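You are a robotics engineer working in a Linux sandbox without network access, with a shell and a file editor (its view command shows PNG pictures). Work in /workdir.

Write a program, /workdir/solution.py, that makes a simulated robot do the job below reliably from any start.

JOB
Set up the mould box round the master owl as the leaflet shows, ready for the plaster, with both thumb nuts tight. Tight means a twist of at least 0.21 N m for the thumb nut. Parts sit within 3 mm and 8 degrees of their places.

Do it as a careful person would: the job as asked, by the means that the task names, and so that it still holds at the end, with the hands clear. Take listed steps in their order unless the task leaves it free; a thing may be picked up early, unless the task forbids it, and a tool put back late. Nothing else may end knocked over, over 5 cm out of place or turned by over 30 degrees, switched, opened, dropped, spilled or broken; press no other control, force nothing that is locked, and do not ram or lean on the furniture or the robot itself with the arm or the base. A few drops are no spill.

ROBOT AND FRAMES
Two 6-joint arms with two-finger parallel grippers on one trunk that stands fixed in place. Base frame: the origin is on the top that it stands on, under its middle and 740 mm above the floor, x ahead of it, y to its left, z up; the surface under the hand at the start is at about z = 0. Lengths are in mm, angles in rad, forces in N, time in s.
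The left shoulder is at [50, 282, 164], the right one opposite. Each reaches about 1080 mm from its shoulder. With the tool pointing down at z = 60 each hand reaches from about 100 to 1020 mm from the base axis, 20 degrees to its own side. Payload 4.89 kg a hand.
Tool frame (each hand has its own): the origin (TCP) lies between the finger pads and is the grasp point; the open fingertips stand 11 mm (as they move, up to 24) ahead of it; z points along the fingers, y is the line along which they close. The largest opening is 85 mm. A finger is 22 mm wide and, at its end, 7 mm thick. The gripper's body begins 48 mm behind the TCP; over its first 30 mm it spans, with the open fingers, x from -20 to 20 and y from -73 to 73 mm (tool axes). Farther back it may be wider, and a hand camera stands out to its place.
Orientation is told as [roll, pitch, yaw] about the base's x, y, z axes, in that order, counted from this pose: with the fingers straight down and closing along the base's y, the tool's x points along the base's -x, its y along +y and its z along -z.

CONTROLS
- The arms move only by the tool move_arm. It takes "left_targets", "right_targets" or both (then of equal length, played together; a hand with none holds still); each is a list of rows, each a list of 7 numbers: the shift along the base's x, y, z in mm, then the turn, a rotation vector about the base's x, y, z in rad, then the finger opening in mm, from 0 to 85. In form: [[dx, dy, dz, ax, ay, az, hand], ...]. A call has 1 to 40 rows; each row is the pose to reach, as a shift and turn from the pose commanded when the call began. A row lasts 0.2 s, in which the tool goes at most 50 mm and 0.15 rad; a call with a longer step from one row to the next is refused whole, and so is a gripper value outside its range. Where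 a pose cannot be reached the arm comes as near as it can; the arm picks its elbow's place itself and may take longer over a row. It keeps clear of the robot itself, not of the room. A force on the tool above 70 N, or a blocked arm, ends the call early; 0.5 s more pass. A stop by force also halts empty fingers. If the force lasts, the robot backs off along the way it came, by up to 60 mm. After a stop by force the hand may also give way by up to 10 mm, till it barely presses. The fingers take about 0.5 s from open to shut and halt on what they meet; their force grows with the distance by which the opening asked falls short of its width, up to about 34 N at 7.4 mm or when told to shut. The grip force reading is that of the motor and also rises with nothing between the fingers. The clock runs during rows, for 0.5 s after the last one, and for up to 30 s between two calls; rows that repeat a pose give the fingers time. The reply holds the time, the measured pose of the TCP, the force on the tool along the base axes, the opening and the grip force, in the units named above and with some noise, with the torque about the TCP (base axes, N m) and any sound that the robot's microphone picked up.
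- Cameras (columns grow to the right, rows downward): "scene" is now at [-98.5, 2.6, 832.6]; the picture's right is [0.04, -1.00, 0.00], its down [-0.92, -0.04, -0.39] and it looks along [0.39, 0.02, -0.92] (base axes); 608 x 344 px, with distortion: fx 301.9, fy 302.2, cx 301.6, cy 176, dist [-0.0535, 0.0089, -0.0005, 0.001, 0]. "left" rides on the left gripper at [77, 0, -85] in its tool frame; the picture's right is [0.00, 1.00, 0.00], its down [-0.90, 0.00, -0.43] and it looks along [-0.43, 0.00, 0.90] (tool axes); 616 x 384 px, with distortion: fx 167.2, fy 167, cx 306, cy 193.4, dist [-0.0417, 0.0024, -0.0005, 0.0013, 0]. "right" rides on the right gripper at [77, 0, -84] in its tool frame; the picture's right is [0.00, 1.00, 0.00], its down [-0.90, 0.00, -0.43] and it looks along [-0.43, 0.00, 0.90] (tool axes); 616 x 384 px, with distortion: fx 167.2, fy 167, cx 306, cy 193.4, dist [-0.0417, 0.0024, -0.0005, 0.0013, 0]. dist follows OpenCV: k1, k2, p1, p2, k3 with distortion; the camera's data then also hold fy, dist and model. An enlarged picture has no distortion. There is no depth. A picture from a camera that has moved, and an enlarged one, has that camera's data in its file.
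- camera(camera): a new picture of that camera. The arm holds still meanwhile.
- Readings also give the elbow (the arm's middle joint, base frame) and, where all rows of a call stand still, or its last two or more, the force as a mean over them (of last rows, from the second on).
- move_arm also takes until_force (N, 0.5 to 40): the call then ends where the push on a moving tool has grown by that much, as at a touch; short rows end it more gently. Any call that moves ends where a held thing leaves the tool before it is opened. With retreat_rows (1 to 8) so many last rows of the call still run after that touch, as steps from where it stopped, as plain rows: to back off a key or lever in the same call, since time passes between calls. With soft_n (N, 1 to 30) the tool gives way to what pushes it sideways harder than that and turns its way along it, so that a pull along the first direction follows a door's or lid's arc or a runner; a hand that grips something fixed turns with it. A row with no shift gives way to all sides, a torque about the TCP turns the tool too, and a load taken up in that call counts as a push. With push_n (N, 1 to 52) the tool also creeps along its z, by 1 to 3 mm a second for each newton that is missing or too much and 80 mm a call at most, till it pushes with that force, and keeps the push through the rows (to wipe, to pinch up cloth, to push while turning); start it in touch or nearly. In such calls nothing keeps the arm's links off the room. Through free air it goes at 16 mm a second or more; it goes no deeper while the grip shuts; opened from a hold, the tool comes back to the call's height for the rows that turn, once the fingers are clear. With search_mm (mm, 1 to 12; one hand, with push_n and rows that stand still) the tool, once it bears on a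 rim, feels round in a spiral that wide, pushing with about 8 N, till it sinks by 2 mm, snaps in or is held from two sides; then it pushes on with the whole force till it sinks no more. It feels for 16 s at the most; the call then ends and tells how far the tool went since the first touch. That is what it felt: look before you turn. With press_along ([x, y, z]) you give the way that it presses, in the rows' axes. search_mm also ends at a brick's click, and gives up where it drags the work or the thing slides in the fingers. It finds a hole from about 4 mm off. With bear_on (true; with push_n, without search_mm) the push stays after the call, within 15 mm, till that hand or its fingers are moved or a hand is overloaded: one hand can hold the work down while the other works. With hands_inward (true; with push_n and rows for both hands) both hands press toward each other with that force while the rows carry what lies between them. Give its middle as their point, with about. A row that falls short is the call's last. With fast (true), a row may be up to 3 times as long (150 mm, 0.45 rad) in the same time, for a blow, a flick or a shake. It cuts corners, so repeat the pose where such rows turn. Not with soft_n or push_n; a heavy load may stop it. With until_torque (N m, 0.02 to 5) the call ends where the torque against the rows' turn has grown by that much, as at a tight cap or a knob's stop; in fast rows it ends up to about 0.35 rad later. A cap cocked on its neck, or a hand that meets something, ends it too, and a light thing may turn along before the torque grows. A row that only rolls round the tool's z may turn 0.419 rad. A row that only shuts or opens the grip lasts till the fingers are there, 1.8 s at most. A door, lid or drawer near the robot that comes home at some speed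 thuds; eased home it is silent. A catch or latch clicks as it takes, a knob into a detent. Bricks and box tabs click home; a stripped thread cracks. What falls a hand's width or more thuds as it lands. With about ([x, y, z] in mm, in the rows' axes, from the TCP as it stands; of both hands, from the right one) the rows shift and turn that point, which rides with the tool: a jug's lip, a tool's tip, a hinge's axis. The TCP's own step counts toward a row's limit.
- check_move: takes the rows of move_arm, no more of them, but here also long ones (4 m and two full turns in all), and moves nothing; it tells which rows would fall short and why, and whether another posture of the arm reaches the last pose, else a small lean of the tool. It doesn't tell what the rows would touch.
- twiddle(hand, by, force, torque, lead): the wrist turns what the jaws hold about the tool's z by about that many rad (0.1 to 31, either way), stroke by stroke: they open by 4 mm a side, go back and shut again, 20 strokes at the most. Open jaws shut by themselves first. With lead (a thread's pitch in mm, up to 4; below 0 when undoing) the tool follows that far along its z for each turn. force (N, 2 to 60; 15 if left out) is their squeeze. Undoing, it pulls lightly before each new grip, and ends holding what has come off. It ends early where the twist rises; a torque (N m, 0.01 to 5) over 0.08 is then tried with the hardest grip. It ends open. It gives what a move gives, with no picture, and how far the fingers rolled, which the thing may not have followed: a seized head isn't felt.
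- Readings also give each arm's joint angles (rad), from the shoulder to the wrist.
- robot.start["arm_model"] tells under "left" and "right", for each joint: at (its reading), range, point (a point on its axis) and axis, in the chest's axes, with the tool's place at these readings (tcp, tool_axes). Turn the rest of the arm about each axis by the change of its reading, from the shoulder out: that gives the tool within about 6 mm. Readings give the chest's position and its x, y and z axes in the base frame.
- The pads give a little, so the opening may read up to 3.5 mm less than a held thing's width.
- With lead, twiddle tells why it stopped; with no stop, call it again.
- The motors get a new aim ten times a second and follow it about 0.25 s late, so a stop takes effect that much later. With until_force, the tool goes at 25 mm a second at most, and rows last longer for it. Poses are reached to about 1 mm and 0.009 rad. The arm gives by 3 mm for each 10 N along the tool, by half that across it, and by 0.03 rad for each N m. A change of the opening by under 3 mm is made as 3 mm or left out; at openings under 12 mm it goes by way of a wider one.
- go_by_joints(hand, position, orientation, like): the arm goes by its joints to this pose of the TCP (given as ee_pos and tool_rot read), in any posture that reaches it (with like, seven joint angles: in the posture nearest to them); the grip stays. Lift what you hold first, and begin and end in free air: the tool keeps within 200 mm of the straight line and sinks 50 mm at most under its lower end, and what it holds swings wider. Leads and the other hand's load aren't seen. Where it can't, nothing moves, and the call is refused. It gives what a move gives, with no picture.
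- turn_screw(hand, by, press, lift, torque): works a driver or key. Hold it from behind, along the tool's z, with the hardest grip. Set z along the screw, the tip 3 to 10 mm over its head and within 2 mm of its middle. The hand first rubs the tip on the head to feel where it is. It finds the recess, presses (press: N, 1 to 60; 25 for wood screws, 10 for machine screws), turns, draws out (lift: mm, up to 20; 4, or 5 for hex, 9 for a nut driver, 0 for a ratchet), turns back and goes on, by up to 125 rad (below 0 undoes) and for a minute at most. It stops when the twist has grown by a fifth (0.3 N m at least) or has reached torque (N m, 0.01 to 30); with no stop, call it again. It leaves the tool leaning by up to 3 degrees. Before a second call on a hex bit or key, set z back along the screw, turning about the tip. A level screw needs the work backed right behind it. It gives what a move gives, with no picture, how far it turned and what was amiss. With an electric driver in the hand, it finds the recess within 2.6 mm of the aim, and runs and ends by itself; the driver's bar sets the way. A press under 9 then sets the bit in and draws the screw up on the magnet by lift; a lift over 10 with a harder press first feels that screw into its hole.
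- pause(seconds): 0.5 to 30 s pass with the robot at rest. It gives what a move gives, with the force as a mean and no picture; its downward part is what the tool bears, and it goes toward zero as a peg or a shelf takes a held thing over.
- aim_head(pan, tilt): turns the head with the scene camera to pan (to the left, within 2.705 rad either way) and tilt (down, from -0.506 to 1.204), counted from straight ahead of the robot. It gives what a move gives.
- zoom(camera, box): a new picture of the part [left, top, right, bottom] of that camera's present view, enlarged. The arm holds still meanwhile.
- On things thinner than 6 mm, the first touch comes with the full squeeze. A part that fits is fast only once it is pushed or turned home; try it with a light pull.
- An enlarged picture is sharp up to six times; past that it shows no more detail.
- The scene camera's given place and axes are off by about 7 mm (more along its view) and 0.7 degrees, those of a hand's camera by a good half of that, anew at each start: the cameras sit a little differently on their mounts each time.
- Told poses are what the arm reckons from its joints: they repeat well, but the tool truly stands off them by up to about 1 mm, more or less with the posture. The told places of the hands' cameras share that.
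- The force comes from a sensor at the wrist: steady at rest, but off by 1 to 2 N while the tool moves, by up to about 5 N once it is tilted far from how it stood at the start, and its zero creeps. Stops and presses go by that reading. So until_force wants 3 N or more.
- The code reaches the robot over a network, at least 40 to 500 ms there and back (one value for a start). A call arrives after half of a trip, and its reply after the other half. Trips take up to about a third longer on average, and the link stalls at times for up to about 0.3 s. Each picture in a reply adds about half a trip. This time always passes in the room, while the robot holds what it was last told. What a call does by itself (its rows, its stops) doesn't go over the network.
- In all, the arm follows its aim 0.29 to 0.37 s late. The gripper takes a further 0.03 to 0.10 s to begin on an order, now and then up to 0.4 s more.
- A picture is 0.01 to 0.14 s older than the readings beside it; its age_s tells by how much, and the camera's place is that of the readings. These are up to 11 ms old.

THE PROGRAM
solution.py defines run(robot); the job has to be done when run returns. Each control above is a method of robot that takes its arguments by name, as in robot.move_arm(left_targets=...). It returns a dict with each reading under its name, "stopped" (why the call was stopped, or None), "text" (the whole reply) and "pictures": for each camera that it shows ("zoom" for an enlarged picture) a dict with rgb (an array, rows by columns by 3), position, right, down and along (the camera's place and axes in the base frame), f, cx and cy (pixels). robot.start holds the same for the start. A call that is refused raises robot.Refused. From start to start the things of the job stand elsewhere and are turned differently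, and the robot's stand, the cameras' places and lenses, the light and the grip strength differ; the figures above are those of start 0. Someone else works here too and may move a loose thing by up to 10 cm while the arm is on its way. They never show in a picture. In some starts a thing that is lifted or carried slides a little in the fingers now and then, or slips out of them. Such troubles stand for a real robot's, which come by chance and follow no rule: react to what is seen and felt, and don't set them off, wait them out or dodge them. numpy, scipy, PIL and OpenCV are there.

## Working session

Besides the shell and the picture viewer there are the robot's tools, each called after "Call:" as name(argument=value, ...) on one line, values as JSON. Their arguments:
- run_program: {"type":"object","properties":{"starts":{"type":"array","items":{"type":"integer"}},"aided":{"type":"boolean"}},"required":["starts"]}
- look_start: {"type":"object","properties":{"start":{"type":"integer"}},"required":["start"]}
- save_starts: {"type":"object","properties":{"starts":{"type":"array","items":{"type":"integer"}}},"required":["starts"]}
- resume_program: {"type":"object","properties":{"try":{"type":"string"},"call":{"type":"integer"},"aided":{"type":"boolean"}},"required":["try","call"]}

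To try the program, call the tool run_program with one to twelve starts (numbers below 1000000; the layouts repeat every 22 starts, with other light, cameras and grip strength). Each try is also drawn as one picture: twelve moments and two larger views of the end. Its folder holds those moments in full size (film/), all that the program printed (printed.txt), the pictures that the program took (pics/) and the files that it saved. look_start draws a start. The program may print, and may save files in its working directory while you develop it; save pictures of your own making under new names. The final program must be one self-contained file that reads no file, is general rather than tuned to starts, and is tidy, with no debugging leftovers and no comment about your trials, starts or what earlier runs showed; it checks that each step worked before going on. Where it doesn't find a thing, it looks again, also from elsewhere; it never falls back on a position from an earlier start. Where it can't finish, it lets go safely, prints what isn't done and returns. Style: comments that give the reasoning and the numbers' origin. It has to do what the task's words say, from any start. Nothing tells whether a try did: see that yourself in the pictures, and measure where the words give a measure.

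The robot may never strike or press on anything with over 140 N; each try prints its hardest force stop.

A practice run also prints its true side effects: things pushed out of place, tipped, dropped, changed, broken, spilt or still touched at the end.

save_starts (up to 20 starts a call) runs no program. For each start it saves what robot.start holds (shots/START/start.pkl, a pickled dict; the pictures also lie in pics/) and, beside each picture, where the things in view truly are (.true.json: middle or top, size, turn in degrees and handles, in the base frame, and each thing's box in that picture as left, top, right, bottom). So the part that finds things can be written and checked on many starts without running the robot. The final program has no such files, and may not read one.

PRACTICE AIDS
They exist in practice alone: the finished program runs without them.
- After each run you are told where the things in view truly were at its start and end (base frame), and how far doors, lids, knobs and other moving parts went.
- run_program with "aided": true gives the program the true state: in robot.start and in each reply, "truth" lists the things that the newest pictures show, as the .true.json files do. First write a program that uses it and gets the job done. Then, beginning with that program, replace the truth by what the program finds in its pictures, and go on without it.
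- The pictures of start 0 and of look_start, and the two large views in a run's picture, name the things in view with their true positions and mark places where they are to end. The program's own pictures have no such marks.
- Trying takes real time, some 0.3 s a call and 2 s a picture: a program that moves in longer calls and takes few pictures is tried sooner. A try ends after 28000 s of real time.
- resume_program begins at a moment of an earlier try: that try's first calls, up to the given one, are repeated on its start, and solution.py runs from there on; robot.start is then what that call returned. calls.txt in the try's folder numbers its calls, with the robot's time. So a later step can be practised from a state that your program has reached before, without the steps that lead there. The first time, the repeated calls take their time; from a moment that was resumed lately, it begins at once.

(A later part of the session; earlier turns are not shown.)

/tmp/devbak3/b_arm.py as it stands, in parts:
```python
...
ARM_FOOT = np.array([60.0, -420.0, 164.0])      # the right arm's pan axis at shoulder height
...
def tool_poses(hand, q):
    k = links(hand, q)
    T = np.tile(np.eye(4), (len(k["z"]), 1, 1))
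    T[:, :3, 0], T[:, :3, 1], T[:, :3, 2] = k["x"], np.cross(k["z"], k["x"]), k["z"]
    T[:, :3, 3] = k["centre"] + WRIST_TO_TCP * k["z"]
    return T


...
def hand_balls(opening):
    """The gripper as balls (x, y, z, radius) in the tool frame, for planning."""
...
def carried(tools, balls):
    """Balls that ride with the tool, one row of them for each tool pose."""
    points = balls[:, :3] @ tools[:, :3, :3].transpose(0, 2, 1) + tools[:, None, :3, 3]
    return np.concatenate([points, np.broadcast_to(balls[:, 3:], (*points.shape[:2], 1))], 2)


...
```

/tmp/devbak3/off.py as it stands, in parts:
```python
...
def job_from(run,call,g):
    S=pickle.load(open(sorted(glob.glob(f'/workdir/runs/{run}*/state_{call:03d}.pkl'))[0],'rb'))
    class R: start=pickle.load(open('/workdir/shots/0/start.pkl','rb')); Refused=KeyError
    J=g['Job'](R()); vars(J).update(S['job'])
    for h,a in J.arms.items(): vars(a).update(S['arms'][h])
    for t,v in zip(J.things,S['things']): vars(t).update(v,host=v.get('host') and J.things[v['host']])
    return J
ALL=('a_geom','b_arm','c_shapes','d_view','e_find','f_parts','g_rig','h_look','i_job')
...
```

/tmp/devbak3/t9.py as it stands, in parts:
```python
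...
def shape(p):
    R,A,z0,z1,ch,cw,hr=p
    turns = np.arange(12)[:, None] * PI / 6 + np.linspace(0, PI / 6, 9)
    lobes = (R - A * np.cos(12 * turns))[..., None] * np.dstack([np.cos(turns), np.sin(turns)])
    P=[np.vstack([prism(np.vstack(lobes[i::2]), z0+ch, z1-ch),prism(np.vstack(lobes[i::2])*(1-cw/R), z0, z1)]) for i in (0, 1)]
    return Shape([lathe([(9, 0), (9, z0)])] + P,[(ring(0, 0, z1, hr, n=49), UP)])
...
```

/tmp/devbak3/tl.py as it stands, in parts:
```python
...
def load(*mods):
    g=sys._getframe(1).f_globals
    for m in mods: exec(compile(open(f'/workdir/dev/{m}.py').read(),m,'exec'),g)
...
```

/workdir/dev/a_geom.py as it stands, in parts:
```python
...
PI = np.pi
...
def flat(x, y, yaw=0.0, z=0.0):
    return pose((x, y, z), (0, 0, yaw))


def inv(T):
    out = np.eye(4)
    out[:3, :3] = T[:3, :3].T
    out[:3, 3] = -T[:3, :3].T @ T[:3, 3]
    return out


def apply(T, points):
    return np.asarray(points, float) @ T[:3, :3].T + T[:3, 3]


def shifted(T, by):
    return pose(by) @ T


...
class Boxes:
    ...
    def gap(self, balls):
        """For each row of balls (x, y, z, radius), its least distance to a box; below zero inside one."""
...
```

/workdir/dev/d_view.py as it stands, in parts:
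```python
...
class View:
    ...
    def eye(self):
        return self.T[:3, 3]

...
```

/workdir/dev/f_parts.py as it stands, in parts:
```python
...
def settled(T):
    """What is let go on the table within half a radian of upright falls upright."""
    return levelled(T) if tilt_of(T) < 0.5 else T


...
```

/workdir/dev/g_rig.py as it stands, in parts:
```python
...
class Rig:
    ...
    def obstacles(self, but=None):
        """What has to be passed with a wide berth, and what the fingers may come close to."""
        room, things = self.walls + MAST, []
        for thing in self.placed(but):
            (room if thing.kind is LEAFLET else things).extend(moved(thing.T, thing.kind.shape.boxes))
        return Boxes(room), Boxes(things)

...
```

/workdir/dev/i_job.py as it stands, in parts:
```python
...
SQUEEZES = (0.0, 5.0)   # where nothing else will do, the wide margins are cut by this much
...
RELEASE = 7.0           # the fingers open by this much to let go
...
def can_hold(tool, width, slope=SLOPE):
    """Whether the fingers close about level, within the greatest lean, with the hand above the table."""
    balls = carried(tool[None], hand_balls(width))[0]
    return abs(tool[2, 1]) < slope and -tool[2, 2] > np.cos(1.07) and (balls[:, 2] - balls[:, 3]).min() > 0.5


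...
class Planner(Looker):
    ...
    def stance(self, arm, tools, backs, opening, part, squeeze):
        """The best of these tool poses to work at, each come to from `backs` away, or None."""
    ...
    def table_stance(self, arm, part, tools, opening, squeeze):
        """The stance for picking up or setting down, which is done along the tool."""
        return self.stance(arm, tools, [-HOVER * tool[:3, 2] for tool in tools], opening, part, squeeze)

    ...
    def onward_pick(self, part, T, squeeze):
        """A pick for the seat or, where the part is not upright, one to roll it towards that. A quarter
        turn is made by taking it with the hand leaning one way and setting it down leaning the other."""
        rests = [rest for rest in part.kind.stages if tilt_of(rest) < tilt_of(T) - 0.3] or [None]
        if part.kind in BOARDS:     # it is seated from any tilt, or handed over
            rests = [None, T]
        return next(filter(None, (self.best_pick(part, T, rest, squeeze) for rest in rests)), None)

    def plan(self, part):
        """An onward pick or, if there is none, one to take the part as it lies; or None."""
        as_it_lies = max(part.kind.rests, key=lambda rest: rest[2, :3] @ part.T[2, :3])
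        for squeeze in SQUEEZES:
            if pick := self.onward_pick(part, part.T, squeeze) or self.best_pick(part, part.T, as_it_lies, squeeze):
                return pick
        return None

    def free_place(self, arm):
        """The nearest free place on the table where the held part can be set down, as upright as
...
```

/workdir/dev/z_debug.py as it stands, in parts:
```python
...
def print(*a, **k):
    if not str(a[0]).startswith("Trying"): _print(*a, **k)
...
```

Call:
run_program(starts=[52,53,54,55,66,67], aided=true)

```text
start 52: the program ran to its end; ended at 1101 s after 492 calls; force stops 0; side effects: none; picture: runs/043_start52/film.png
truly, at the start (base frame, mm): mould base middle [306.0, -55.0, 57.0], turned -90.0 degrees; long mould board middle [389.0, 222.0, 41.0], turned -91.0 degrees; short mould board middle [297.0, 224.0, 37.0], turned -91.0 degrees; long mould board middle [435.0, 221.0, 41.0], turned -91.0 degrees; short mould board middle [343.0, 223.0, 37.0], turned -91.0 degrees; clay bed half middle [275.0, -285.0, 8.0], turned -99.0 degrees; clay bed half middle [75.0, -187.0, 8.0], turned 160.0 degrees; master owl middle [347.0, -422.0, 19.0], turned -176.0 degrees; register stud middle [430.0, -134.0, 12.0], turned -157.0 degrees; register stud middle [416.0, -3.0, 12.0], turned -93.0 degrees; register stud middle [614.0, -251.0, 12.0], turned -12.0 degrees; clamp claw middle [142.0, -3.0, 9.0], turned -135.0 degrees; thumb nut middle [98.0, 64.0, 9.0], turned 102.0 degrees; thumb nut middle [92.0, 195.0, 9.0], turned 137.0 degrees; mould leaflet middle [594.0, 84.0, 133.0], turned -95.0 degrees; stud block middle [442.0, -245.0, 8.0], turned -90.0 degrees
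truly, at the end (base frame, mm): mould base middle [306.0, -55.0, 57.0], turned -90.0 degrees; long mould board middle [256.0, -55.0, 49.0], turned -90.0 degrees; short mould board middle [306.0, 19.0, 53.0], turned 180.0 degrees; long mould board middle [356.0, -55.0, 49.0], turned -90.0 degrees; short mould board middle [306.0, -129.0, 53.0], turned -180.0 degrees; clay bed half middle [283.0, -55.0, 30.0], turned -90.0 degrees; clay bed half middle [329.0, -55.0, 30.0], turned -90.0 degrees; master owl middle [307.0, -45.0, 41.0], turned -90.0 degrees; pouring plug middle [306.0, -106.0, 35.0], turned -90.0 degrees; register stud middle [339.0, -1.0, 40.0], turned 113.0 degrees; register stud middle [273.0, -1.0, 40.0], turned -88.0 degrees; register stud middle [339.0, -105.0, 40.0], turned -21.0 degrees; clamp claw middle [306.0, -145.0, 87.0], turned -90.0 degrees; clamp claw middle [307.0, 34.0, 87.0], turned 90.0 degrees; thumb nut middle [306.0, -153.0, 104.0], turned 100.0 degrees; thumb nut middle [306.0, 43.0, 104.0], turned 97.0 degrees
The mould box is set up, with both thumb nuts tight.
[492] END 1101 s xxxxxxxxxxxxxxxx

start 53: the program ran to its end; ended at 1001 s after 465 calls; force stops 0; side effects: none; picture: runs/043_start53/film.png
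truly, at the start (base frame, mm): mould base middle [321.0, -32.0, 57.0], turned -91.0 degrees; long mould board middle [432.0, 251.0, 41.0], turned -95.0 degrees; short mould board middle [341.0, 258.0, 37.0], turned -95.0 degrees; long mould board middle [478.0, 247.0, 41.0], turned -95.0 degrees; short mould board middle [387.0, 255.0, 37.0], turned -95.0 degrees; clay bed half middle [93.0, -211.0, 8.0], turned -11.0 degrees; clay bed half middle [326.0, -303.0, 8.0], turned 17.0 degrees; master owl middle [496.0, -468.0, 19.0], turned 89.0 degrees; pouring plug middle [16.0, -286.0, 13.0], turned -84.0 degrees; register stud middle [484.0, -29.0, 12.0], turned 25.0 degrees; register stud middle [379.0, -374.0, 12.0], turned 116.0 degrees; register stud middle [369.0, -529.0, 12.0], turned -129.0 degrees; register stud middle [293.0, -391.0, 12.0], turned -165.0 degrees; clamp claw middle [186.0, -54.0, 9.0], turned 59.0 degrees; thumb nut middle [146.0, 92.0, 9.0], turned -75.0 degrees; thumb nut middle [110.0, 216.0, 9.0], turned -12.0 degrees
truly, at the end (base frame, mm): mould base middle [320.0, -33.0, 57.0], turned -91.0 degrees; long mould board middle [269.0, -32.0, 49.0], turned -91.0 degrees; short mould board middle [320.0, 41.0, 53.0], turned 179.0 degrees; long mould board middle [369.0, -33.0, 49.0], turned -91.0 degrees; short mould board middle [319.0, -107.0, 53.0], turned 179.0 degrees; clay bed half middle [297.0, -32.0, 30.0], turned -91.0 degrees; clay bed half middle [343.0, -33.0, 30.0], turned -91.0 degrees; master owl middle [320.0, -20.0, 41.0], turned -92.0 degrees; pouring plug middle [319.0, -84.0, 35.0], turned -91.0 degrees; register stud middle [352.0, -82.0, 40.0], turned 30.0 degrees; register stud middle [353.0, 21.0, 40.0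], turned -150.0 degrees; clamp claw middle [320.0, -122.0, 87.0], turned -91.0 degrees; clamp claw middle [321.0, 56.0, 87.0], turned 89.0 degrees; thumb nut middle [319.0, -131.0, 104.0], turned -146.0 degrees; thumb nut middle [321.0, 65.0, 104.0], turned -55.0 degrees; board rack middle [409.0, 253.0, 9.0], turned -95.0 degrees
The mould box is set up, with both thumb nuts tight.
[465] END 1001 s xxxxxxxxxxxxxxxx

start 54: the program ran to its end; ended at 919 s after 470 calls; force stops 0; side effects: none; picture: runs/043_start54/film.png
truly, at the start (base frame, mm): mould base middle [330.0, -29.0, 57.0], turned -82.0 degrees; long mould board middle [368.0, 230.0, 41.0], turned -106.0 degrees; short mould board middle [280.0, 256.0, 37.0], turned -106.0 degrees; long mould board middle [412.0, 217.0, 41.0], turned -106.0 degrees; short mould board middle [324.0, 243.0, 37.0], turned -106.0 degrees; clay bed half middle [116.0, -226.0, 8.0], turned -178.0 degrees; clay bed half middle [268.0, -298.0, 8.0], turned -84.0 degrees; master owl middle [370.0, -239.0, 19.0], turned 91.0 degrees; pouring plug middle [185.0, -108.0, 13.0], turned 126.0 degrees; register stud middle [459.0, -159.0, 12.0], turned 127.0 degrees; register stud middle [332.0, -370.0, 12.0], turned 0.0 degrees; register stud middle [339.0, -339.0, 12.0], turned 79.0 degrees; clamp claw middle [373.0, -449.0, 9.0], turned -26.0 degrees; thumb nut middle [221.0, 327.0, 9.0], turned 90.0 degrees; thumb nut middle [143.0, 217.0, 9.0], turned 0.0 degrees; mould leaflet middle [604.0, -121.0, 133.0], turned -90.0 degrees
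truly, at the end (base frame, mm): mould base middle [329.0, -29.0, 57.0], turned -82.0 degrees; long mould board middle [279.0, -36.0, 49.0], turned -82.0 degrees; short mould board middle [319.0, 44.0, 53.0], turned -173.0 degrees; long mould board middle [378.0, -22.0, 49.0], turned -82.0 degrees; short mould board middle [339.0, -102.0, 53.0], turned -172.0 degrees; clay bed half middle [306.0, -32.0, 30.0], turned -83.0 degrees; clay bed half middle [351.0, -26.0, 30.0], turned -82.0 degrees; master owl middle [328.0, -18.0, 41.0], turned -82.0 degrees; pouring plug middle [335.0, -80.0, 35.0], turned -82.0 degrees; register stud middle [289.0, 20.0, 40.0], turned 122.0 degrees; register stud middle [354.0, 29.0, 40.0], turned -57.0 degrees; register stud middle [369.0, -74.0, 40.0], turned 88.0 degrees; clamp claw middle [340.0, -118.0, 87.0], turned -82.0 degrees; clamp claw middle [317.0, 59.0, 87.0], turned 98.0 degrees; thumb nut middle [342.0, -126.0, 104.0], turned 41.0 degrees; thumb nut middle [315.0, 68.0, 104.0], turned -45.0 degrees
The mould box is set up, with both thumb nuts tight.
[470] END 919 s xxxxxxxxxxxxxxxx

start 55: the program ran to its end; ended at 324 s after 205 calls; force stops 0; side effects: none; picture: runs/043_start55/film.png
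truly, at the start (base frame, mm): mould base middle [208.0, 81.0, 57.0], turned 175.0 degrees; long mould board middle [409.0, 298.0, 41.0], turned -91.0 degrees; short mould board middle [317.0, 300.0, 37.0], turned -91.0 degrees; long mould board middle [455.0, 297.0, 41.0], turned -91.0 degrees; short mould board middle [363.0, 299.0, 37.0], turned -91.0 degrees; clay bed half middle [93.0, -268.0, 8.0], turned 85.0 degrees; clay bed half middle [308.0, -126.0, 8.0], turned -87.0 degrees; master owl middle [540.0, -173.0, 19.0], turned -180.0 degrees; pouring plug middle [227.0, -347.0, 13.0], turned -161.0 degrees; register stud middle [395.0, -12.0, 12.0], turned -135.0 degrees; register stud middle [487.0, -25.0, 12.0], turned 114.0 degrees; register stud middle [313.0, -295.0, 12.0], turned 45.0 degrees; register stud middle [305.0, -372.0, 12.0], turned -86.0 degrees; clamp claw middle [237.0, -252.0, 9.0], turned 32.0 degrees; clamp claw middle [67.0, -90.0, 9.0], turned -166.0 degrees; thumb nut middle [464.0, 149.0, 9.0], turned -111.0 degrees
truly, at the end (base frame, mm): mould base middle [208.0, 81.0, 57.0], turned 175.0 degrees; long mould board middle [409.0, 298.0, 41.0], turned -91.0 degrees; short mould board middle [317.0, 300.0, 37.0], turned -91.0 degrees; long mould board middle [455.0, 297.0, 41.0], turned -91.0 degrees; short mould board middle [363.0, 299.0, 37.0], turned -91.0 degrees; clay bed half middle [210.0, 104.0, 30.0], turned 175.0 degrees; clay bed half middle [206.0, 58.0, 30.0], turned 175.0 degrees; master owl middle [220.0, 81.0, 41.0], turned 175.0 degrees; pouring plug middle [157.0, 84.0, 35.0], turned 175.0 degrees; register stud middle [395.0, -12.0, 12.0], turned -135.0 degrees; register stud middle [487.0, -25.0,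 12.0], turned 114.0 degrees; register stud middle [313.0, -295.0, 12.0], turned 45.0 degrees; register stud middle [330.0, -384.0, 8.0], turned -113.0 degrees; clamp claw middle [237.0, -252.0, 9.0], turned 32.0 degrees; clamp claw middle [67.0, -90.0, 9.0], turned -166.0 degrees; thumb nut middle [464.0, 149.0, 9.0], turned -111.0 degrees
Stopped: the stud could not be seated.
Not in place: stud, stud, stud, stud, long board, long board, short board, short board, claw, claw, thumb nut, thumb nut.
[205] END 324 s xxxx............

start 66: the program ran to its end; ended at 1036 s after 465 calls; force stops 0; side effects: none; picture: runs/043_start66/film.png
truly, at the start (base frame, mm): mould base middle [301.0, 74.0, 57.0], turned -94.0 degrees; long mould board middle [295.0, 342.0, 41.0], turned -115.0 degrees; long mould board middle [337.0, 322.0, 41.0], turned -115.0 degrees; short mould board middle [253.0, 361.0, 37.0], turned -115.0 degrees; clay bed half middle [216.0, -210.0, 8.0], turned -83.0 degrees; clay bed half middle [285.0, -185.0, 8.0], turned -89.0 degrees; master owl middle [355.0, -113.0, 19.0], turned 82.0 degrees; pouring plug middle [445.0, 65.0, 13.0], turned 127.0 degrees; register stud middle [502.0, -321.0, 12.0], turned -68.0 degrees; register stud middle [376.0, -366.0, 12.0], turned 93.0 degrees; register stud middle [467.0, -50.0, 12.0], turned -55.0 degrees; clamp claw middle [77.0, -210.0, 9.0], turned -37.0 degrees; thumb nut middle [98.0, 123.0, 9.0], turned -179.0 degrees; thumb nut middle [164.0, 154.0, 9.0], turned 176.0 degrees; mould leaflet middle [608.0, -18.0, 133.0], turned -94.0 degrees; stud block middle [442.0, -195.0, 8.0], turned -90.0 degrees
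truly, at the end (base frame, mm): mould base middle [301.0, 75.0, 57.0], turned -94.0 degrees; long mould board middle [251.0, 78.0, 49.0], turned -94.0 degrees; short mould board middle [306.0, 149.0, 53.0], turned -4.0 degrees; long mould board middle [350.0, 72.0, 49.0], turned -94.0 degrees; short mould board middle [295.0, 1.0, 53.0], turned 176.0 degrees; clay bed half middle [278.0, 76.0, 30.0], turned -94.0 degrees; clay bed half middle [323.0, 73.0, 30.0], turned -94.0 degrees; master owl middle [302.0, 86.0, 41.0], turned -93.0 degrees; pouring plug middle [298.0, 25.0, 35.0], turned -94.0 degrees; register stud middle [337.0, 127.0, 40.0], turned 50.0 degrees; register stud middle [330.0, 23.0, 40.0], turned -9.0 degrees; register stud middle [271.0, 130.0, 40.0], turned -55.0 degrees; clamp claw middle [306.0, 164.0, 87.0], turned 86.0 degrees; clamp claw middle [295.0, -14.0, 87.0], turned -94.0 degrees; thumb nut middle [294.0, -23.0, 104.0], turned -176.0 degrees; thumb nut middle [307.0, 173.0, 104.0], turned -176.0 degrees
The mould box is set up, with both thumb nuts tight.
[465] END 1036 s xxxxxxxxxxxxxxxx

start 67: the program ran to its end; ended at 1020 s after 458 calls; force stops 0; side effects: none; picture: runs/043_start67/film.png
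truly, at the start (base frame, mm): mould base middle [253.0, 99.0, 57.0], turned -85.0 degrees; long mould board middle [327.0, 341.0, 41.0], turned -74.0 degrees; short mould board middle [239.0, 315.0, 37.0], turned -74.0 degrees; long mould board middle [372.0, 353.0, 41.0], turned -74.0 degrees; short mould board middle [283.0, 328.0, 37.0], turned -74.0 degrees; clay bed half middle [110.0, -84.0, 8.0], turned 14.0 degrees; clay bed half middle [116.0, -242.0, 8.0], turned 36.0 degrees; master owl middle [389.0, 139.0, 19.0], turned 80.0 degrees; pouring plug middle [116.0, 10.0, 13.0], turned -150.0 degrees; register stud middle [217.0, -213.0, 12.0], turned 127.0 degrees; register stud middle [246.0, -399.0, 12.0], turned 30.0 degrees; register stud middle [249.0, -173.0, 12.0], turned 10.0 degrees; register stud middle [405.0, -13.0, 12.0], turned 44.0 degrees; clamp claw middle [334.0, -255.0, 9.0], turned -110.0 degrees; clamp claw middle [300.0, -349.0, 9.0], turned -99.0 degrees; thumb nut middle [104.0, 216.0, 9.0], turned -66.0 degrees
truly, at the end (base frame, mm): mould base middle [252.0, 98.0, 57.0], turned -85.0 degrees; long mould board middle [202.0, 94.0, 49.0], turned -85.0 degrees; short mould board middle [246.0, 172.0, 53.0], turned 5.0 degrees; long mould board middle [302.0, 102.0, 49.0], turned -85.0 degrees; short mould board middle [258.0, 24.0, 53.0], turned -175.0 degrees; clay bed half middle [230.0, 96.0, 30.0], turned -86.0 degrees; clay bed half middle [275.0, 100.0, 30.0], turned -85.0 degrees; master owl middle [251.0, 109.0, 41.0], turned -86.0 degrees; pouring plug middle [256.0, 48.0, 35.0], turned -85.0 degrees; register stud middle [281.0, 155.0, 40.0], turned -124.0 degrees; register stud middle [290.0, 51.0, 40.0], turned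 46.0 degrees; register stud middle [215.0, 150.0, 40.0], turned 53.0 degrees; clamp claw middle [259.0, 9.0, 87.0], turned -86.0 degrees; clamp claw middle [244.0, 187.0, 87.0], turned 95.0 degrees; thumb nut middle [244.0, 196.0, 104.0], turned -106.0 degrees; thumb nut middle [260.0, 1.0, 104.0], turned -19.0 degrees
The mould box is set up, with both thumb nuts tight.
[458] END 1020 s xxxxxxxxxxxxxxxx
```

```bash
cd /workdir/dev; cat lg.sh; cat sm.sh; ./sm.sh 043 2>&1 | cut -c1-200 | head -80
```

```text
#!/bin/bash
# lg.sh RUN [from call] [to call]: the log, shortened
cat /workdir/runs/$1*/log.txt | awk -v a=${2:-0} -v b=${3:-99999} '{ if (match($1,/^\[[0-9]+$/)) n=substr($1,2)+0; if (n>=a && n<=b) print }' | sed "s/move_arm //; s/stopped in //; s/'until_force'/uf/; s/, 'press_along': \[0, 0, -1\]//; s/the \(left\|right\) tool went since the first touch/went/; s/ (\(left\|right\) hand)//; s/   */ /g" | cut -c1-${W:-200}
#!/bin/bash
# sm.sh RUN: troubles and worst checks of each start
for d in /workdir/runs/$1*; do echo "== $(basename $d) $(grep END $d/log.txt | cut -d' ' -f3-)"; grep "TROUBLE\|leant\|Error\|REFUSED\|heard" $d/log.txt | sed 's/ [0-9]*s\]/]/; s/move_arm.*|//' | cut -c1-130 | head -${N:-8}
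python - $d <<'P'
import sys,re
L=open(sys.argv[1]+'/log.txt').read()
c=[(max(abs(float(x)) for x in m[2].split()),m[0],m[1]) for m in re.findall(r'CHECK (\d+) [a-z ]+ (\w+) \(([^|]*)\|',L)]
print('  worst check',max(c) if c else None,'pecks',[int(x) for x in re.findall(r'PECKS (\d+)',L) if int(x)>1],'aside',L.count('free place'))
P
done
== 043_start52 END 1101 s xxxxxxxxxxxxxxxx
  worst check (1.07, '2', 'True') pecks [6] aside 3
== 043_start53 END 1001 s xxxxxxxxxxxxxxxx
[100] TROUBLE the hand did not get down to the clay half
  worst check (1.11, '7', 'True') pecks [2] aside 0
== 043_start54 END 919 s xxxxxxxxxxxxxxxx
[75] TROUBLE the fingers closed to 0.0 mm on the clay half
  worst check (0.91, '5', 'True') pecks [2, 2] aside 0
== 043_start55 END 324 s xxxx............
[175] TROUBLE the fingers closed to 0.0 mm on the stud
[194] TROUBLE there is no free place for the stud
[195] TROUBLE there is no free place for the stud
[196] TROUBLE there is no free place for the stud
[196] TROUBLE there is no free place for the stud
[196] TROUBLE there is no free place for the stud
[196] TROUBLE there is no free place for the stud
[196] TROUBLE there is no free place for the stud
  worst check (1.15, '2', 'True') pecks [3] aside 29
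== 043_start66 END 1036 s xxxxxxxxxxxxxxxx
[319] TROUBLE the short board slipped out of the hand
  worst check (1.08, '7', 'True') pecks [2] aside 1
== 043_start67 END 1020 s xxxxxxxxxxxxxxxx
  worst check (1.08, '5', 'True') pecks [2] aside 1
```

```bash
cd /workdir/runs/043_start55; ls | head -100; grep -n "" log.txt | sed -n '/plan.* 4 stud/,$p' | cut -c1-220 | head -120
```

```text
calls.txt
d011_survey.jpg
d041_survey.jpg
d061_sight_clay_half.jpg
d061_sight_clay_half.pkl
d069_base.jpg
d069_base.pkl
d070_held_clay_half.jpg
d070_held_clay_half.pkl
d072_base.jpg
d072_base.pkl
d073_held_clay_half.jpg
d073_held_clay_half.pkl
d078_base.jpg
d078_base.pkl
d079_check_clay_half.jpg
d079_check_clay_half.pkl
d082_sight_clay_half.jpg
d082_sight_clay_half.pkl
d090_base.jpg
d090_base.pkl
d091_held_clay_half.jpg
d091_held_clay_half.pkl
d093_base.jpg
d093_base.pkl
d094_held_clay_half.jpg
d094_held_clay_half.pkl
d099_base.jpg
d099_base.pkl
d100_check_clay_half.jpg
d100_check_clay_half.pkl
d105_sight_owl.jpg
d105_sight_owl.pkl
d113_held_owl.jpg
d113_held_owl.pkl
d120_sight_owl.jpg
d120_sight_owl.pkl
d128_base.jpg
d128_base.pkl
d129_held_owl.jpg
d129_held_owl.pkl
d131_base.jpg
d131_base.pkl
d132_held_owl.jpg
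d132_held_owl.pkl
d137_base.jpg
d137_base.pkl
d138_check_owl.jpg
d138_check_owl.pkl
d145_sight_plug.jpg
d145_sight_plug.pkl
d153_base.jpg
d153_base.pkl
d154_held_plug.jpg
d154_held_plug.pkl
d156_base.jpg
d156_base.pkl
d157_held_plug.jpg
d157_held_plug.pkl
d166_base.jpg
d166_base.pkl
d167_check_plug.jpg
d167_check_plug.pkl
d170_sight_stud.jpg
d170_sight_stud.pkl
d179_sight_stud.jpg
d179_sight_stud.pkl
d182_survey.jpg
d182_survey.pkl
d189_sight_stud.jpg
d189_sight_stud.pkl
film
film.png
log.txt
pics
printed.txt
solution.py
state_058.pkl
state_079.pkl
state_100.pkl
state_117.pkl
state_138.pkl
state_167.pkl
state_176.pkl
79:[167 242s] plan 0.2s 4 stud [ 304. -371.   -0.] ('left', 'lean', 0.0, 'open', 30.8, 'park', [-0.05, 1.6], 'seat', 'down', array([ 0., -0., -1.]))
80:[170 247s]   sight stud (1.01 -0.46 -0.00 | -0 0 -22)[ 0.  0. -1.] q 0.94
81:[170 247s] plan 0.2s 4 stud [ 305. -372.   -0.] ('left', 'lean', 0.0, 'open', 30.8, 'park', [-0.05, 1.6], 'seat', 'down', array([ 0.,  0., -1.]))
82:[173 253s]      move_arm {'until_force': 5} z 36.90 F [0.0, 0.3, 0.3] M [-0.04, 0.0, 0.01] w 32.4 | 
83:[175 255s] TROUBLE the fingers closed to 0.0 mm on the stud
84:[176 258s]      move_arm {'until_force': 15} z 86.30 F [0.2, -0.5, -0.4] M [0.06, 0.04, -0.01] w 30.9 | 
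85:[176 258s] plan 0.2s 4 stud [ 305. -372.   -0.] ('left', 'lean', 0.0, 'open', 30.8, 'park', [-0.05, 1.6], 'seat', 'down', array([ 0.,  0., -1.]))
86:[179 260s]   sight stud LOST q 0.06
87:[179 260s] look_at [ 305.3  -371.55   -0.  ]
88:[182 263s] survey 0.4s found [('stud', 374, -401)] missing []
89:[182 263s] plan 0.1s 4 stud [ 374. -401.    7.] ('left', 'lean', 0.52, 'open', 30.8, 'park', [0.1, 1.6], 'ASIDE', 'down', array([ 1., -0., -0.]))
90:[189 272s]   sight stud (-0.00 0.12 0.15 | -1 0 0)[ 1. -0.  0.] q 0.88
91:[189 272s] plan 0.0s 4 stud [ 374. -401.    7.] ('left', 'lean', 0.52, 'open', 30.8, 'park', [0.1, 1.6], 'ASIDE', 'down', array([ 1., -0.,  0.]))
92:[192 278s]      move_arm {'until_force': 5} z 29.10 F [1.0, -0.5, 1.1] M [0.09, 0.22, 0.0] w 30.9 | 
93:[193 279s]   grip 14.4 41.3 [1.3, -0.1, 2.6]
94:[194 281s] TROUBLE there is no free place for the stud
95:[194 281s] free place 0.7s None
96:[195 285s]      move_arm {'until_force': 15} z 139.90 F [0.8, -0.5, -0.1] M [0.06, 0.14, -0.03] w 14.4 | 
97:[195 285s] TROUBLE there is no free place for the stud
98:[195 285s] free place 0.7s None
99:[196 288s]      move_arm {'until_force': 15} z 189.90 F [0.7, 0.3, -0.2] M [-0.06, 0.1, -0.08] w 14.4 | 
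100:[196 288s] TROUBLE there is no free place for the stud
101:[196 288s] free place 0.7s None
102:[196 288s] TROUBLE there is no free place for the stud
103:[196 288s] free place 0.7s None
104:[196 288s] TROUBLE there is no free place for the stud
105:[196 288s] free place 0.7s None
106:[196 288s] TROUBLE there is no free place for the stud
107:[196 288s] free place 0.7s None
108:[196 288s] TROUBLE there is no free place for the stud
109:[196 288s] free place 0.7s None
110:[196 288s] TROUBLE there is no free place for the stud
111:[196 288s] free place 0.7s None
112:[196 288s] TROUBLE there is no free place for the stud
113:[196 288s] free place 0.7s None
114:[196 288s] TROUBLE there is no free place for the stud
115:[196 288s] free place 0.7s None
116:[196 288s] TROUBLE there is no free place for the stud
117:[196 288s] free place 0.7s None
118:[196 288s] TROUBLE there is no free place for the stud
119:[196 288s] free place 0.7s None
120:[196 288s] TROUBLE there is no free place for the stud
121:[196 288s] free place 0.7s None
122:[196 288s] TROUBLE the stud could not be seated
123:[196 288s] TROUBLE there is no free place for the stud
124:[196 288s] free place 0.7s None
125:[197 305s]      move_arm {'until_force': 4} z 29.40 F [0.2, 0.2, 2.0] M [0.0, 0.13, -0.03] w 14.4 | stopped in row 6 (left hand): TOUCH
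126:[197 305s]   let go at (-223.16 378.89 -20.35 | 35 1567 -35)
127:[199 309s]      move_arm {'until_force': 15} z 72.90 F [1.6, 0.9, -0.4] M [-0.1, 0.2, -0.13] w 21.9 | 
128:[199 309s] route 3 5.0s
129:[205 324s] END 324 s xxxx............
```

```bash
cd /workdir/dev; cat res.sh; cat off.py | head -60; cat sh.py; sed -n 168,196p ../runs/043_start55/calls.txt | cut -c1-200; python sh.py 043_start55 3 0.8 'd170*jpg' 'd179*jpg' 'd182*jpg' 'd189*jpg'; ls ../runs/043_start55/pics | tail -40
```

```text
#!/bin/bash
# res.sh RUN CALL [extra files]: build a debug program that resumes from a saved state
f=$(ls /workdir/runs/$1*/state_$(printf %03d $2).pkl); echo "RESUME = '$f'" > /tmp/res.py; shift; shift; /workdir/dev/build.sh z_debug.py /tmp/res.py "$@"; echo $f
from tl import *
import numpy as np
def job_from(run,call,g):
    S=pickle.load(open(sorted(glob.glob(f'/workdir/runs/{run}*/state_{call:03d}.pkl'))[0],'rb'))
    class R: start=pickle.load(open('/workdir/shots/0/start.pkl','rb')); Refused=KeyError
    J=g['Job'](R()); vars(J).update(S['job'])
    for h,a in J.arms.items(): vars(a).update(S['arms'][h])
    for t,v in zip(J.things,S['things']): vars(t).update(v,host=v.get('host') and J.things[v['host']])
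    return J
ALL=('a_geom','b_arm','c_shapes','d_view','e_find','f_parts','g_rig','h_look','i_job')
np.set_printoptions(precision=2,suppress=True,linewidth=170)
def layout(s,g):
    class R: start=pickle.load(open(f'/workdir/shots/{s}/start.pkl','rb')); Refused=KeyError
    J=g['Job'](R()); L=pickle.load(open(f'/workdir/dev/lay_{s}.pkl','rb')); J.set_table(*L['table'])
    for t,T in zip(J.things,L['T']): t.T=T
    return J
def replay(run,g,first=2):
    """a Job whose robot replays the scene pictures of a run from call `first` on"""
    import json
    d=sorted(glob.glob(f'/workdir/runs/{run}*'))[0]; s=int(d.split('start')[-1])%22
    def pic(n,name):
        p=json.load(open(f'{d}/pics/{n:03d}_{name}.json')); p['rgb']=np.array(Image.open(f'{d}/pics/{n:03d}_{name}.png').convert('RGB')); return p
    class R:
        start=pickle.load(open(f'/workdir/shots/{s if s<12 else 0}/start.pkl','rb')); Refused=KeyError; n=first
        def aim_head(self,**k): return {}
        def camera(self,**k): return dict(pictures=dict(scene=pic(first,'scene')))
        def zoom(self,**k): self.n+=1; return dict(pictures=dict(zoom=pic(self.n,'zoom')))
    return g['Job'](R())
from tl import *
import numpy as np,cv2,os
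run=sorted(glob.glob(f'/workdir/runs/{sys.argv[1]}*'))[0];cols=int(sys.argv[2]);sc=float(sys.argv[3])
fs=[f for p in sys.argv[4:] for f in sorted(glob.glob(f'{run}/{p}')) if f[-3:] in('jpg','png')]
ims=[]
for f in fs:
    im=np.array(Image.open(f).convert('RGB'))
    if im.shape[1]>700 and len(fs)>1: im=cv2.resize(im,(616,int(616*im.shape[0]/im.shape[1])),interpolation=cv2.INTER_AREA)
    cv2.putText(im,os.path.basename(f)[:-4],(4,16),0,.6,(255,255,0),2);ims.append(im)
sheet(ims,cols,sc=sc);print(len(ims))
168 243.1 s check_move
169 246.7 s move_arm
170 246.9 s zoom
171 247.5 s check_move
172 248.7 s move_arm
173 252.6 s move_arm
174 253.8 s move_arm
175 255.1 s move_arm
176 258.1 s move_arm
177 258.6 s check_move
178 260.4 s move_arm
179 260.6 s zoom
180 261.2 s check_move
181 262.8 s move_arm
182 263.0 s zoom
183 263.8 s check_move
184 265.2 s move_arm
185 265.4 s check_move
186 270.7 s move_arm
187 270.9 s check_move
188 271.9 s move_arm
189 272.1 s zoom
190 272.7 s check_move
191 273.9 s move_arm
192 277.8 s move_arm
193 279.0 s move_arm
194 280.9 s move_arm
195 284.6 s move_arm
196 288.3 s move_arm
4
125_zoom.json
125_zoom.png
134_zoom.json
134_zoom.png
142_zoom.json
142_zoom.png
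152_zoom.json
152_zoom.png
153_zoom.json
153_zoom.png
155_zoom.json
155_zoom.png
156_zoom.json
156_zoom.png
162_zoom.json
162_zoom.png
163_zoom.json
163_zoom.png
171_zoom.json
171_zoom.png
180_zoom.json
180_zoom.png
181_zoom.json
181_zoom.png
183_zoom.json
183_zoom.png
184_zoom.json
184_zoom.png
194_zoom.json
194_zoom.png
195_zoom.json
195_zoom.png
198_zoom.json
198_zoom.png
208_zoom.json
208_zoom.png
212_zoom.json
212_zoom.png
219_zoom.json
219_zoom.png
```

View /tmp/a.png

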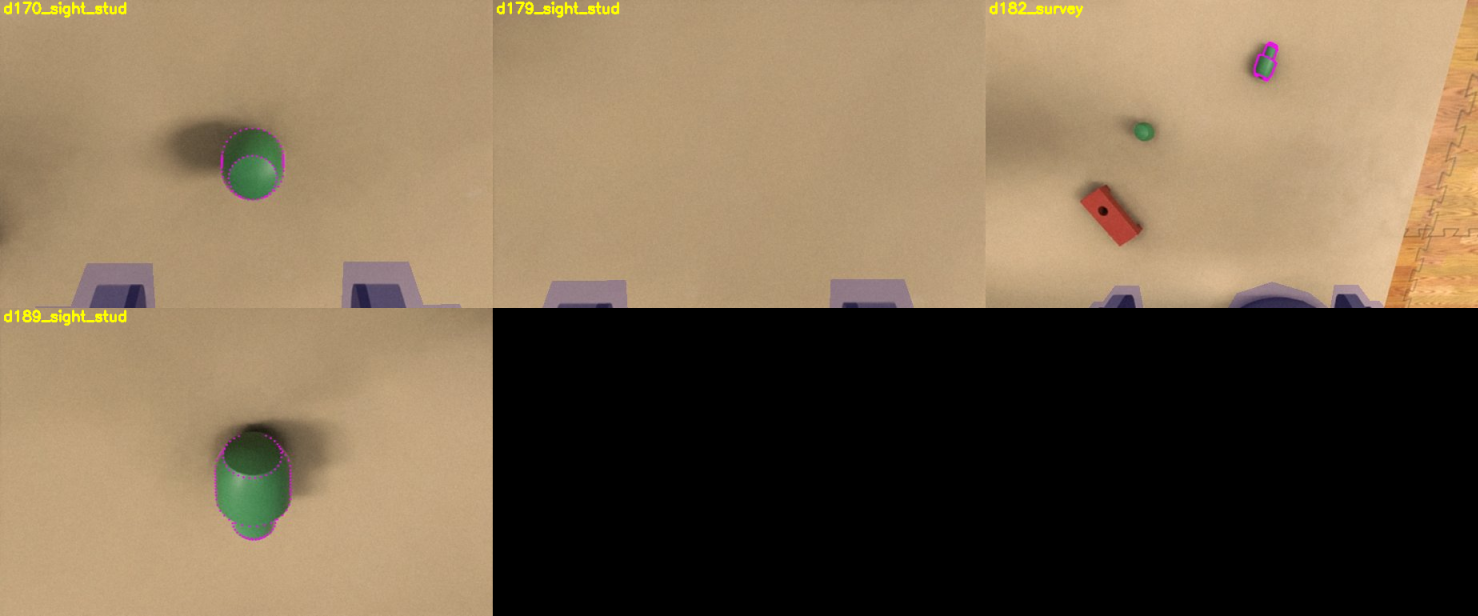

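```bash
cd /workdir/dev; cat tl.py; cat > /tmp/f1.py <<'E'
from off import *
g=load(*ALL) if 'load' in globals() else None
globals().update({k:v for k,v in g.items() if not k.startswith('__')})
J=job_from('043_start55',176,g)
D=pickle.load(open('/workdir/runs/043_start55/d189_sight_stud.pkl','rb'))
for t,(n,T) in zip(J.things,D['things']): t.T=T
for h,a in J.arms.items(): a.tool,a.q,a.width,_=D['arms'][h]
part=J.parts[4]; print(part.T)
pick=J.plan(part); arm=pick.arm
print(arm.hand,pick.grasp.tool,pick.stance.tool)
for dx,dz in [(0,0),(0.3,0),(-.3,0),(0,.3),(0,-.3),(0,.6),(0,-.6),(0,1),(0,-1)]:
    arm.held,arm.grip,arm.gripped=part,shifted(inv(pick.grasp.tool),(dx,0,dz)),14.8
    tool=inv(arm.grip)
    def low(T,w):
        b=carried(T[None],hand_balls(w))[0]; return (b[:,2]-b[:,3]).min()
    print(dx,dz,[(bool(can_hold(r@tool,14.8)),round(low(r@tool,14.8),2),round(low(r@tool,14.8+RELEASE),2)) for r in part.kind.stages],end=' ')
    try: print(J.free_place(arm)[0][:3,3])
    except Trouble as e: print(e)
E
PYTHONPATH=.:$PYTHONPATH python /tmp/f1.py
```

```text
import pickle,sys,glob,time
from PIL import Image
def load(*mods):
    g=sys._getframe(1).f_globals
    for m in mods: exec(compile(open(f'/workdir/dev/{m}.py').read(),m,'exec'),g)
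def sheet(ims,cols,path='/tmp/a.png',sc=1):
    import numpy as np,cv2
    h=max(i.shape[0] for i in ims);w=max(i.shape[1] for i in ims);rows=(len(ims)+cols-1)//cols
    W=np.zeros((h*rows,w*cols,3),np.uint8)
    for k,i in enumerate(ims): W[k//cols*h:k//cols*h+i.shape[0],k%cols*w:k%cols*w+i.shape[1]]=i
    Image.fromarray(cv2.resize(W,None,fx=sc,fy=sc,interpolation=cv2.INTER_AREA)).save(path)
def dots(im,uv,c=(255,0,255)):
    import numpy as np,cv2
    for u in uv: cv2.circle(im,tuple(int(round(x*8)) for x in np.clip(u,-1e4,1e4)),6,c,-1,cv2.LINE_AA,3)
def dview(run,call):
    """the saved debug view of a call; needs a_geom..d_view loaded in the caller"""
    import numpy as np,cv2
    g=sys._getframe(1).f_globals
    f=sorted(glob.glob(f'/workdir/runs/{run}*/d{call:03d}_*.pkl'))[0]; d=pickle.load(open(f,'rb'))
    v=g['View'](cv2.imdecode(d['png'],1)[...,::-1].copy(),d['T'],d['f'],d['centre']+0.5)
    v.blocked=np.unpackbits(d['blocked'])[:v.blocked.size].reshape(v.blocked.shape)>0
    return v,dTraceback (most recent call last):
  File "/tmp/f1.py", line 3, in <module>
    globals().update({k:v for k,v in g.items() if not k.startswith('__')})
                                     ^^^^^^^
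AttributeError: 'NoneType' object has no attribute 'items'
```

```bash
cd /workdir/dev; sed -i '2,3d' /tmp/f1.py; sed -i '1a load(*ALL); g=globals()' /tmp/f1.py; PYTHONPATH=.:$PYTHONPATH python /tmp/f1.py
```

```text
[[  -0.     -0.38   -0.93  373.94]
 [  -0.     -0.93    0.38 -401.13]
 [  -1.      0.     -0.      7.4 ]
 [   0.      0.      0.      1.  ]]
left [[  0.5   -0.     0.87 -21.59]
 [ -0.    -1.     0.     0.  ]
 [  0.87  -0.    -0.5   23.87]
 [  0.     0.     0.     1.  ]] [[  -0.8     0.38    0.46  351.84]
 [   0.33    0.93   -0.19 -392.11]
 [  -0.5    -0.     -0.87   28.99]
 [   0.      0.      0.      1.  ]]
0 0 [(True, np.float64(3.09), np.float64(3.21)), (True, np.float64(3.16), np.float64(3.38)), (False, np.float64(-142.92), np.float64(-142.92))] [ 319.63 -244.79    0.  ]
0.3 0 [(True, np.float64(2.82), np.float64(2.95)), (True, np.float64(3.31), np.float64(3.52)), (False, np.float64(-142.66), np.float64(-142.66))] [ 319.63 -244.79    0.  ]
-0.3 0 [(True, np.float64(3.35), np.float64(3.47)), (True, np.float64(3.01), np.float64(3.23)), (False, np.float64(-143.18), np.float64(-143.18))] [ 319.63 -244.79    0.  ]
0 0.3 [(True, np.float64(3.23), np.float64(3.36)), (True, np.float64(3.42), np.float64(3.64)), (False, np.float64(-143.07), np.float64(-143.07))] [ 319.63 -244.79    0.  ]
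0 -0.3 [(True, np.float64(2.94), np.float64(3.06)), (True, np.float64(2.9), np.float64(3.11)), (False, np.float64(-142.77), np.float64(-142.77))] [ 319.63 -244.79    0.  ]
0 0.6 [(True, np.float64(3.38), np.float64(3.51)), (True, np.float64(3.68), np.float64(3.9)), (False, np.float64(-143.22), np.float64(-143.22))] [ 319.63 -244.79    0.  ]
0 -0.6 [(True, np.float64(2.79), np.float64(2.91)), (True, np.float64(2.64), np.float64(2.85)), (False, np.float64(-142.62), np.float64(-142.62))] [ 319.63 -244.79    0.  ]
0 1 [(True, np.float64(3.58), np.float64(3.71)), (True, np.float64(4.03), np.float64(4.24)), (False, np.float64(-143.42), np.float64(-143.42))] [ 319.63 -244.79    0.  ]
0 -1 [(True, np.float64(2.59), np.float64(2.71)), (True, np.float64(2.29), np.float64(2.51)), (False, np.float64(-142.42), np.float64(-142.42))] [ 319.63 -244.79    0.  ]
```

```bash
cd /workdir/dev; cat > /tmp/f2.py <<'E'
from off import *
load(*ALL); g=globals()
J=job_from('043_start55',176,g)
D=pickle.load(open('/workdir/runs/043_start55/d189_sight_stud.pkl','rb'))
for t,(n,T) in zip(J.things,D['things']): t.T=T
for h,a in J.arms.items(): a.tool,a.q,a.width,_=D['arms'][h]
part=J.parts[4]
pick=J.plan(part); arm=pick.arm
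arm.held,arm.grip,arm.gripped,arm.opening=part,inv(pick.grasp.tool),14.8,0
arm.q=pick.stance.q; arm.tool=tool_poses(arm.hand,arm.q)[0]; part.T=arm.tool@arm.grip
try: print(J.free_place(arm)[0][:3,3])
except Trouble as e: print(e)
self=J
tool=inv(arm.grip); rest=np.eye(4)
centred = flat(*-apply(rest, part.kind.shape.middle)[:2]) @ rest
cells = self.cells[::3, ::3].reshape(-1, 3)
cells = cells[(np.linalg.norm(np.abs(cells[:, :2]) - np.abs(ARM_FOOT[:2]), axis=1) > 260)
              & (np.linalg.norm(cells, axis=1) > 160) & (np.abs(cells[:, 1]) < 450) & (cells[:, 0] > 50)]
poses = np.array([[flat(x, y, yaw) @ centred for yaw in np.arange(12) * PI / 6] for x, y, _ in cells])
balls = carried(poses.reshape(-1, 4, 4), part.kind.balls)
gaps = np.minimum(*(boxes.gap(balls) for boxes in self.obstacles())).reshape(len(cells), -1)
costs = np.linalg.norm(cells - part.T[:3, 3], axis=1) - 12 * np.minimum(gaps.max(1), 45)
t0=time.time(); out=''
for i in np.argsort(costs):
    targets = poses[i][gaps[i] > max(min(gaps[i].max(), 45) - 10, 8)]
    stance = len(targets) and self.table_stance(arm, part, list(targets @ tool), arm.gripped + RELEASE, 0)
    ok=stance and any(self.onward_pick(part, settled(targets[stance.index]), squeeze) for squeeze in SQUEEZES)
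    out+='#' if ok else 's' if stance else '.' if len(targets) else '_'
print(out,len(out),time.time()-t0)
E
PYTHONPATH=.:$PYTHONPATH python /tmp/f2.py; cat cov2.py; cat rests.py | head -40
```

```text
[ 319.63 -244.79    0.  ]
.........................#.....#..........#.#...#..###..#.#..###.....####...#####....#..###.####.##.###.#...###.############..#.#.##s.#####..###s#.#.#...#.#..#..###..#..#.##..#.##...#.#..##.....#..##.#.....###......##..#..#..#.._._.........._......._............_.............._.._.._......_._.._........._._......__..._...__.._..._..._..__.__.__.___.__.______________..____..________._.________.___________.__________________________________________________________________________________________________ 506 24.481001615524292
# righting plans for tumbled parts, dropped near their start places
from off import *
load(*ALL)
rng=np.random.default_rng(1); import collections; stat=collections.defaultdict(list)
for s in eval(sys.argv[1]):
    J=layout(s,globals()); J.forget_cover(); t0=time.time(); out=[]
    for n,part in enumerate(J.parts):
        if part.T is not None and len(part.kind.rests)>1 and n in (3,4,5,6,7,12,14):
            T0=part.T; k=1 if part.kind is STUD else rng.integers(1,len(part.kind.rests)); rest=part.kind.rests[k]
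            for _ in range(50):
                part.T=turned(shifted(rest,apply(T0,part.kind.shape.middle)*(1,1,0)-apply(rest,part.kind.shape.middle)*(1,1,0)+(*rng.normal(0,20,2),0)),part.kind.shape.middle,[rng.uniform(0,7)])[0]
                if min(b.gap(carried(part.T[None],part.kind.balls))[0] for b in J.obstacles(part))>-2: break
            if len(sys.argv)>2:     # slide on until something is touched
                way=flat(0,0,rng.uniform(0,7))[:3,0]; O=J.obstacles(part); feet=[l for h in SIDE for l in capsules(h,np.zeros(6))[:1]]
                for _ in range(int(sys.argv[2])):
                    B=carried(part.T[None],np.c_[part.kind.shape.cloud,np.zeros(len(part.kind.shape.cloud))])
                    if min(*(b.gap(B)[0] for b in O),link_gap(B,feet)[0])<1: break
                    part.T=shifted(part.T,way)
                else: part.T=J.seat_of(part); continue
            word=''; where=part.T[:2,3].copy()
            try:
                for step in range(6):
                    p=J.plan(part); word+=p.arm.hand[0].upper()+'%d'%round(np.arccos(min(-p.stance.tool[2,2],1))/.26)
                    if p.to_seat: break
                    a=p.arm; a.held,a.grip,a.gripped=part,inv(p.grasp.tool),p.grasp.width; part.T=p.stance.tool@a.grip
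                    try: T,st=J.free_place(a)
                    finally: a.held=None
                    part.T=T; word+='>%d '%round(tilt_of(T)/1.57)
                else: word+='LOOP'
            except Trouble as e: word+='FAIL(%s %d %d)'%(str(e)[:7],*where)
            out.append('%s%d:%s'%(part.kind.name[:4],k,word))
        part.T=J.seat_of(part)
    print(s,' | '.join(out),'%.0fs'%(time.time()-t0),flush=True)
# does a close view mistake an upright part for a tipped one?
from off import *
import collections
load(*ALL)
J=layout(0,globals()); D=collections.defaultdict(list)
for f in sorted(sum([glob.glob(f'../runs/{r}*/d*_sight_*.pkl') for r in sys.argv[1:]],[])):
    v,d=dview(f.split('/')[2],int(f.split('/')[3][1:4])); i=d['focus'][0]; t=J.things[i]
    for th,(n,T) in zip(J.things,d['things']): th.T=T
    if t.T is None or len(t.kind.rests)<2: continue
    J.set_table((-140,-700),(760,700)); free=J.bare_table(v,t); c=Colours(v,free); rests=t.kind.rests; q=[]
    for r in rests:
        t.kind.rests=[r]; s=[x for x in spot([t.kind],2,v,c,free.copy(),J.occluders(t)) if distance(x[2],t.T)<60]; q.append(s[0][0] if s else 0)
    t.kind.rests=rests; k=int(np.argmax([r[2,:3]@t.T[2,:3] for r in rests])); m=q[k]-max(np.delete(q,k)); D[t.kind.name,k].append((q[k],m))
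    if m<0.06: print(f[8:],k,np.array(q),flush=True)
for k,v in D.items(): v=np.array(v); print(k,len(v),'q mean/min',v[:,0].mean().round(2),v[:,0].min().round(2),'margin mean/min',v[:,1].mean().round(2),v[:,1].min().round(2))
```

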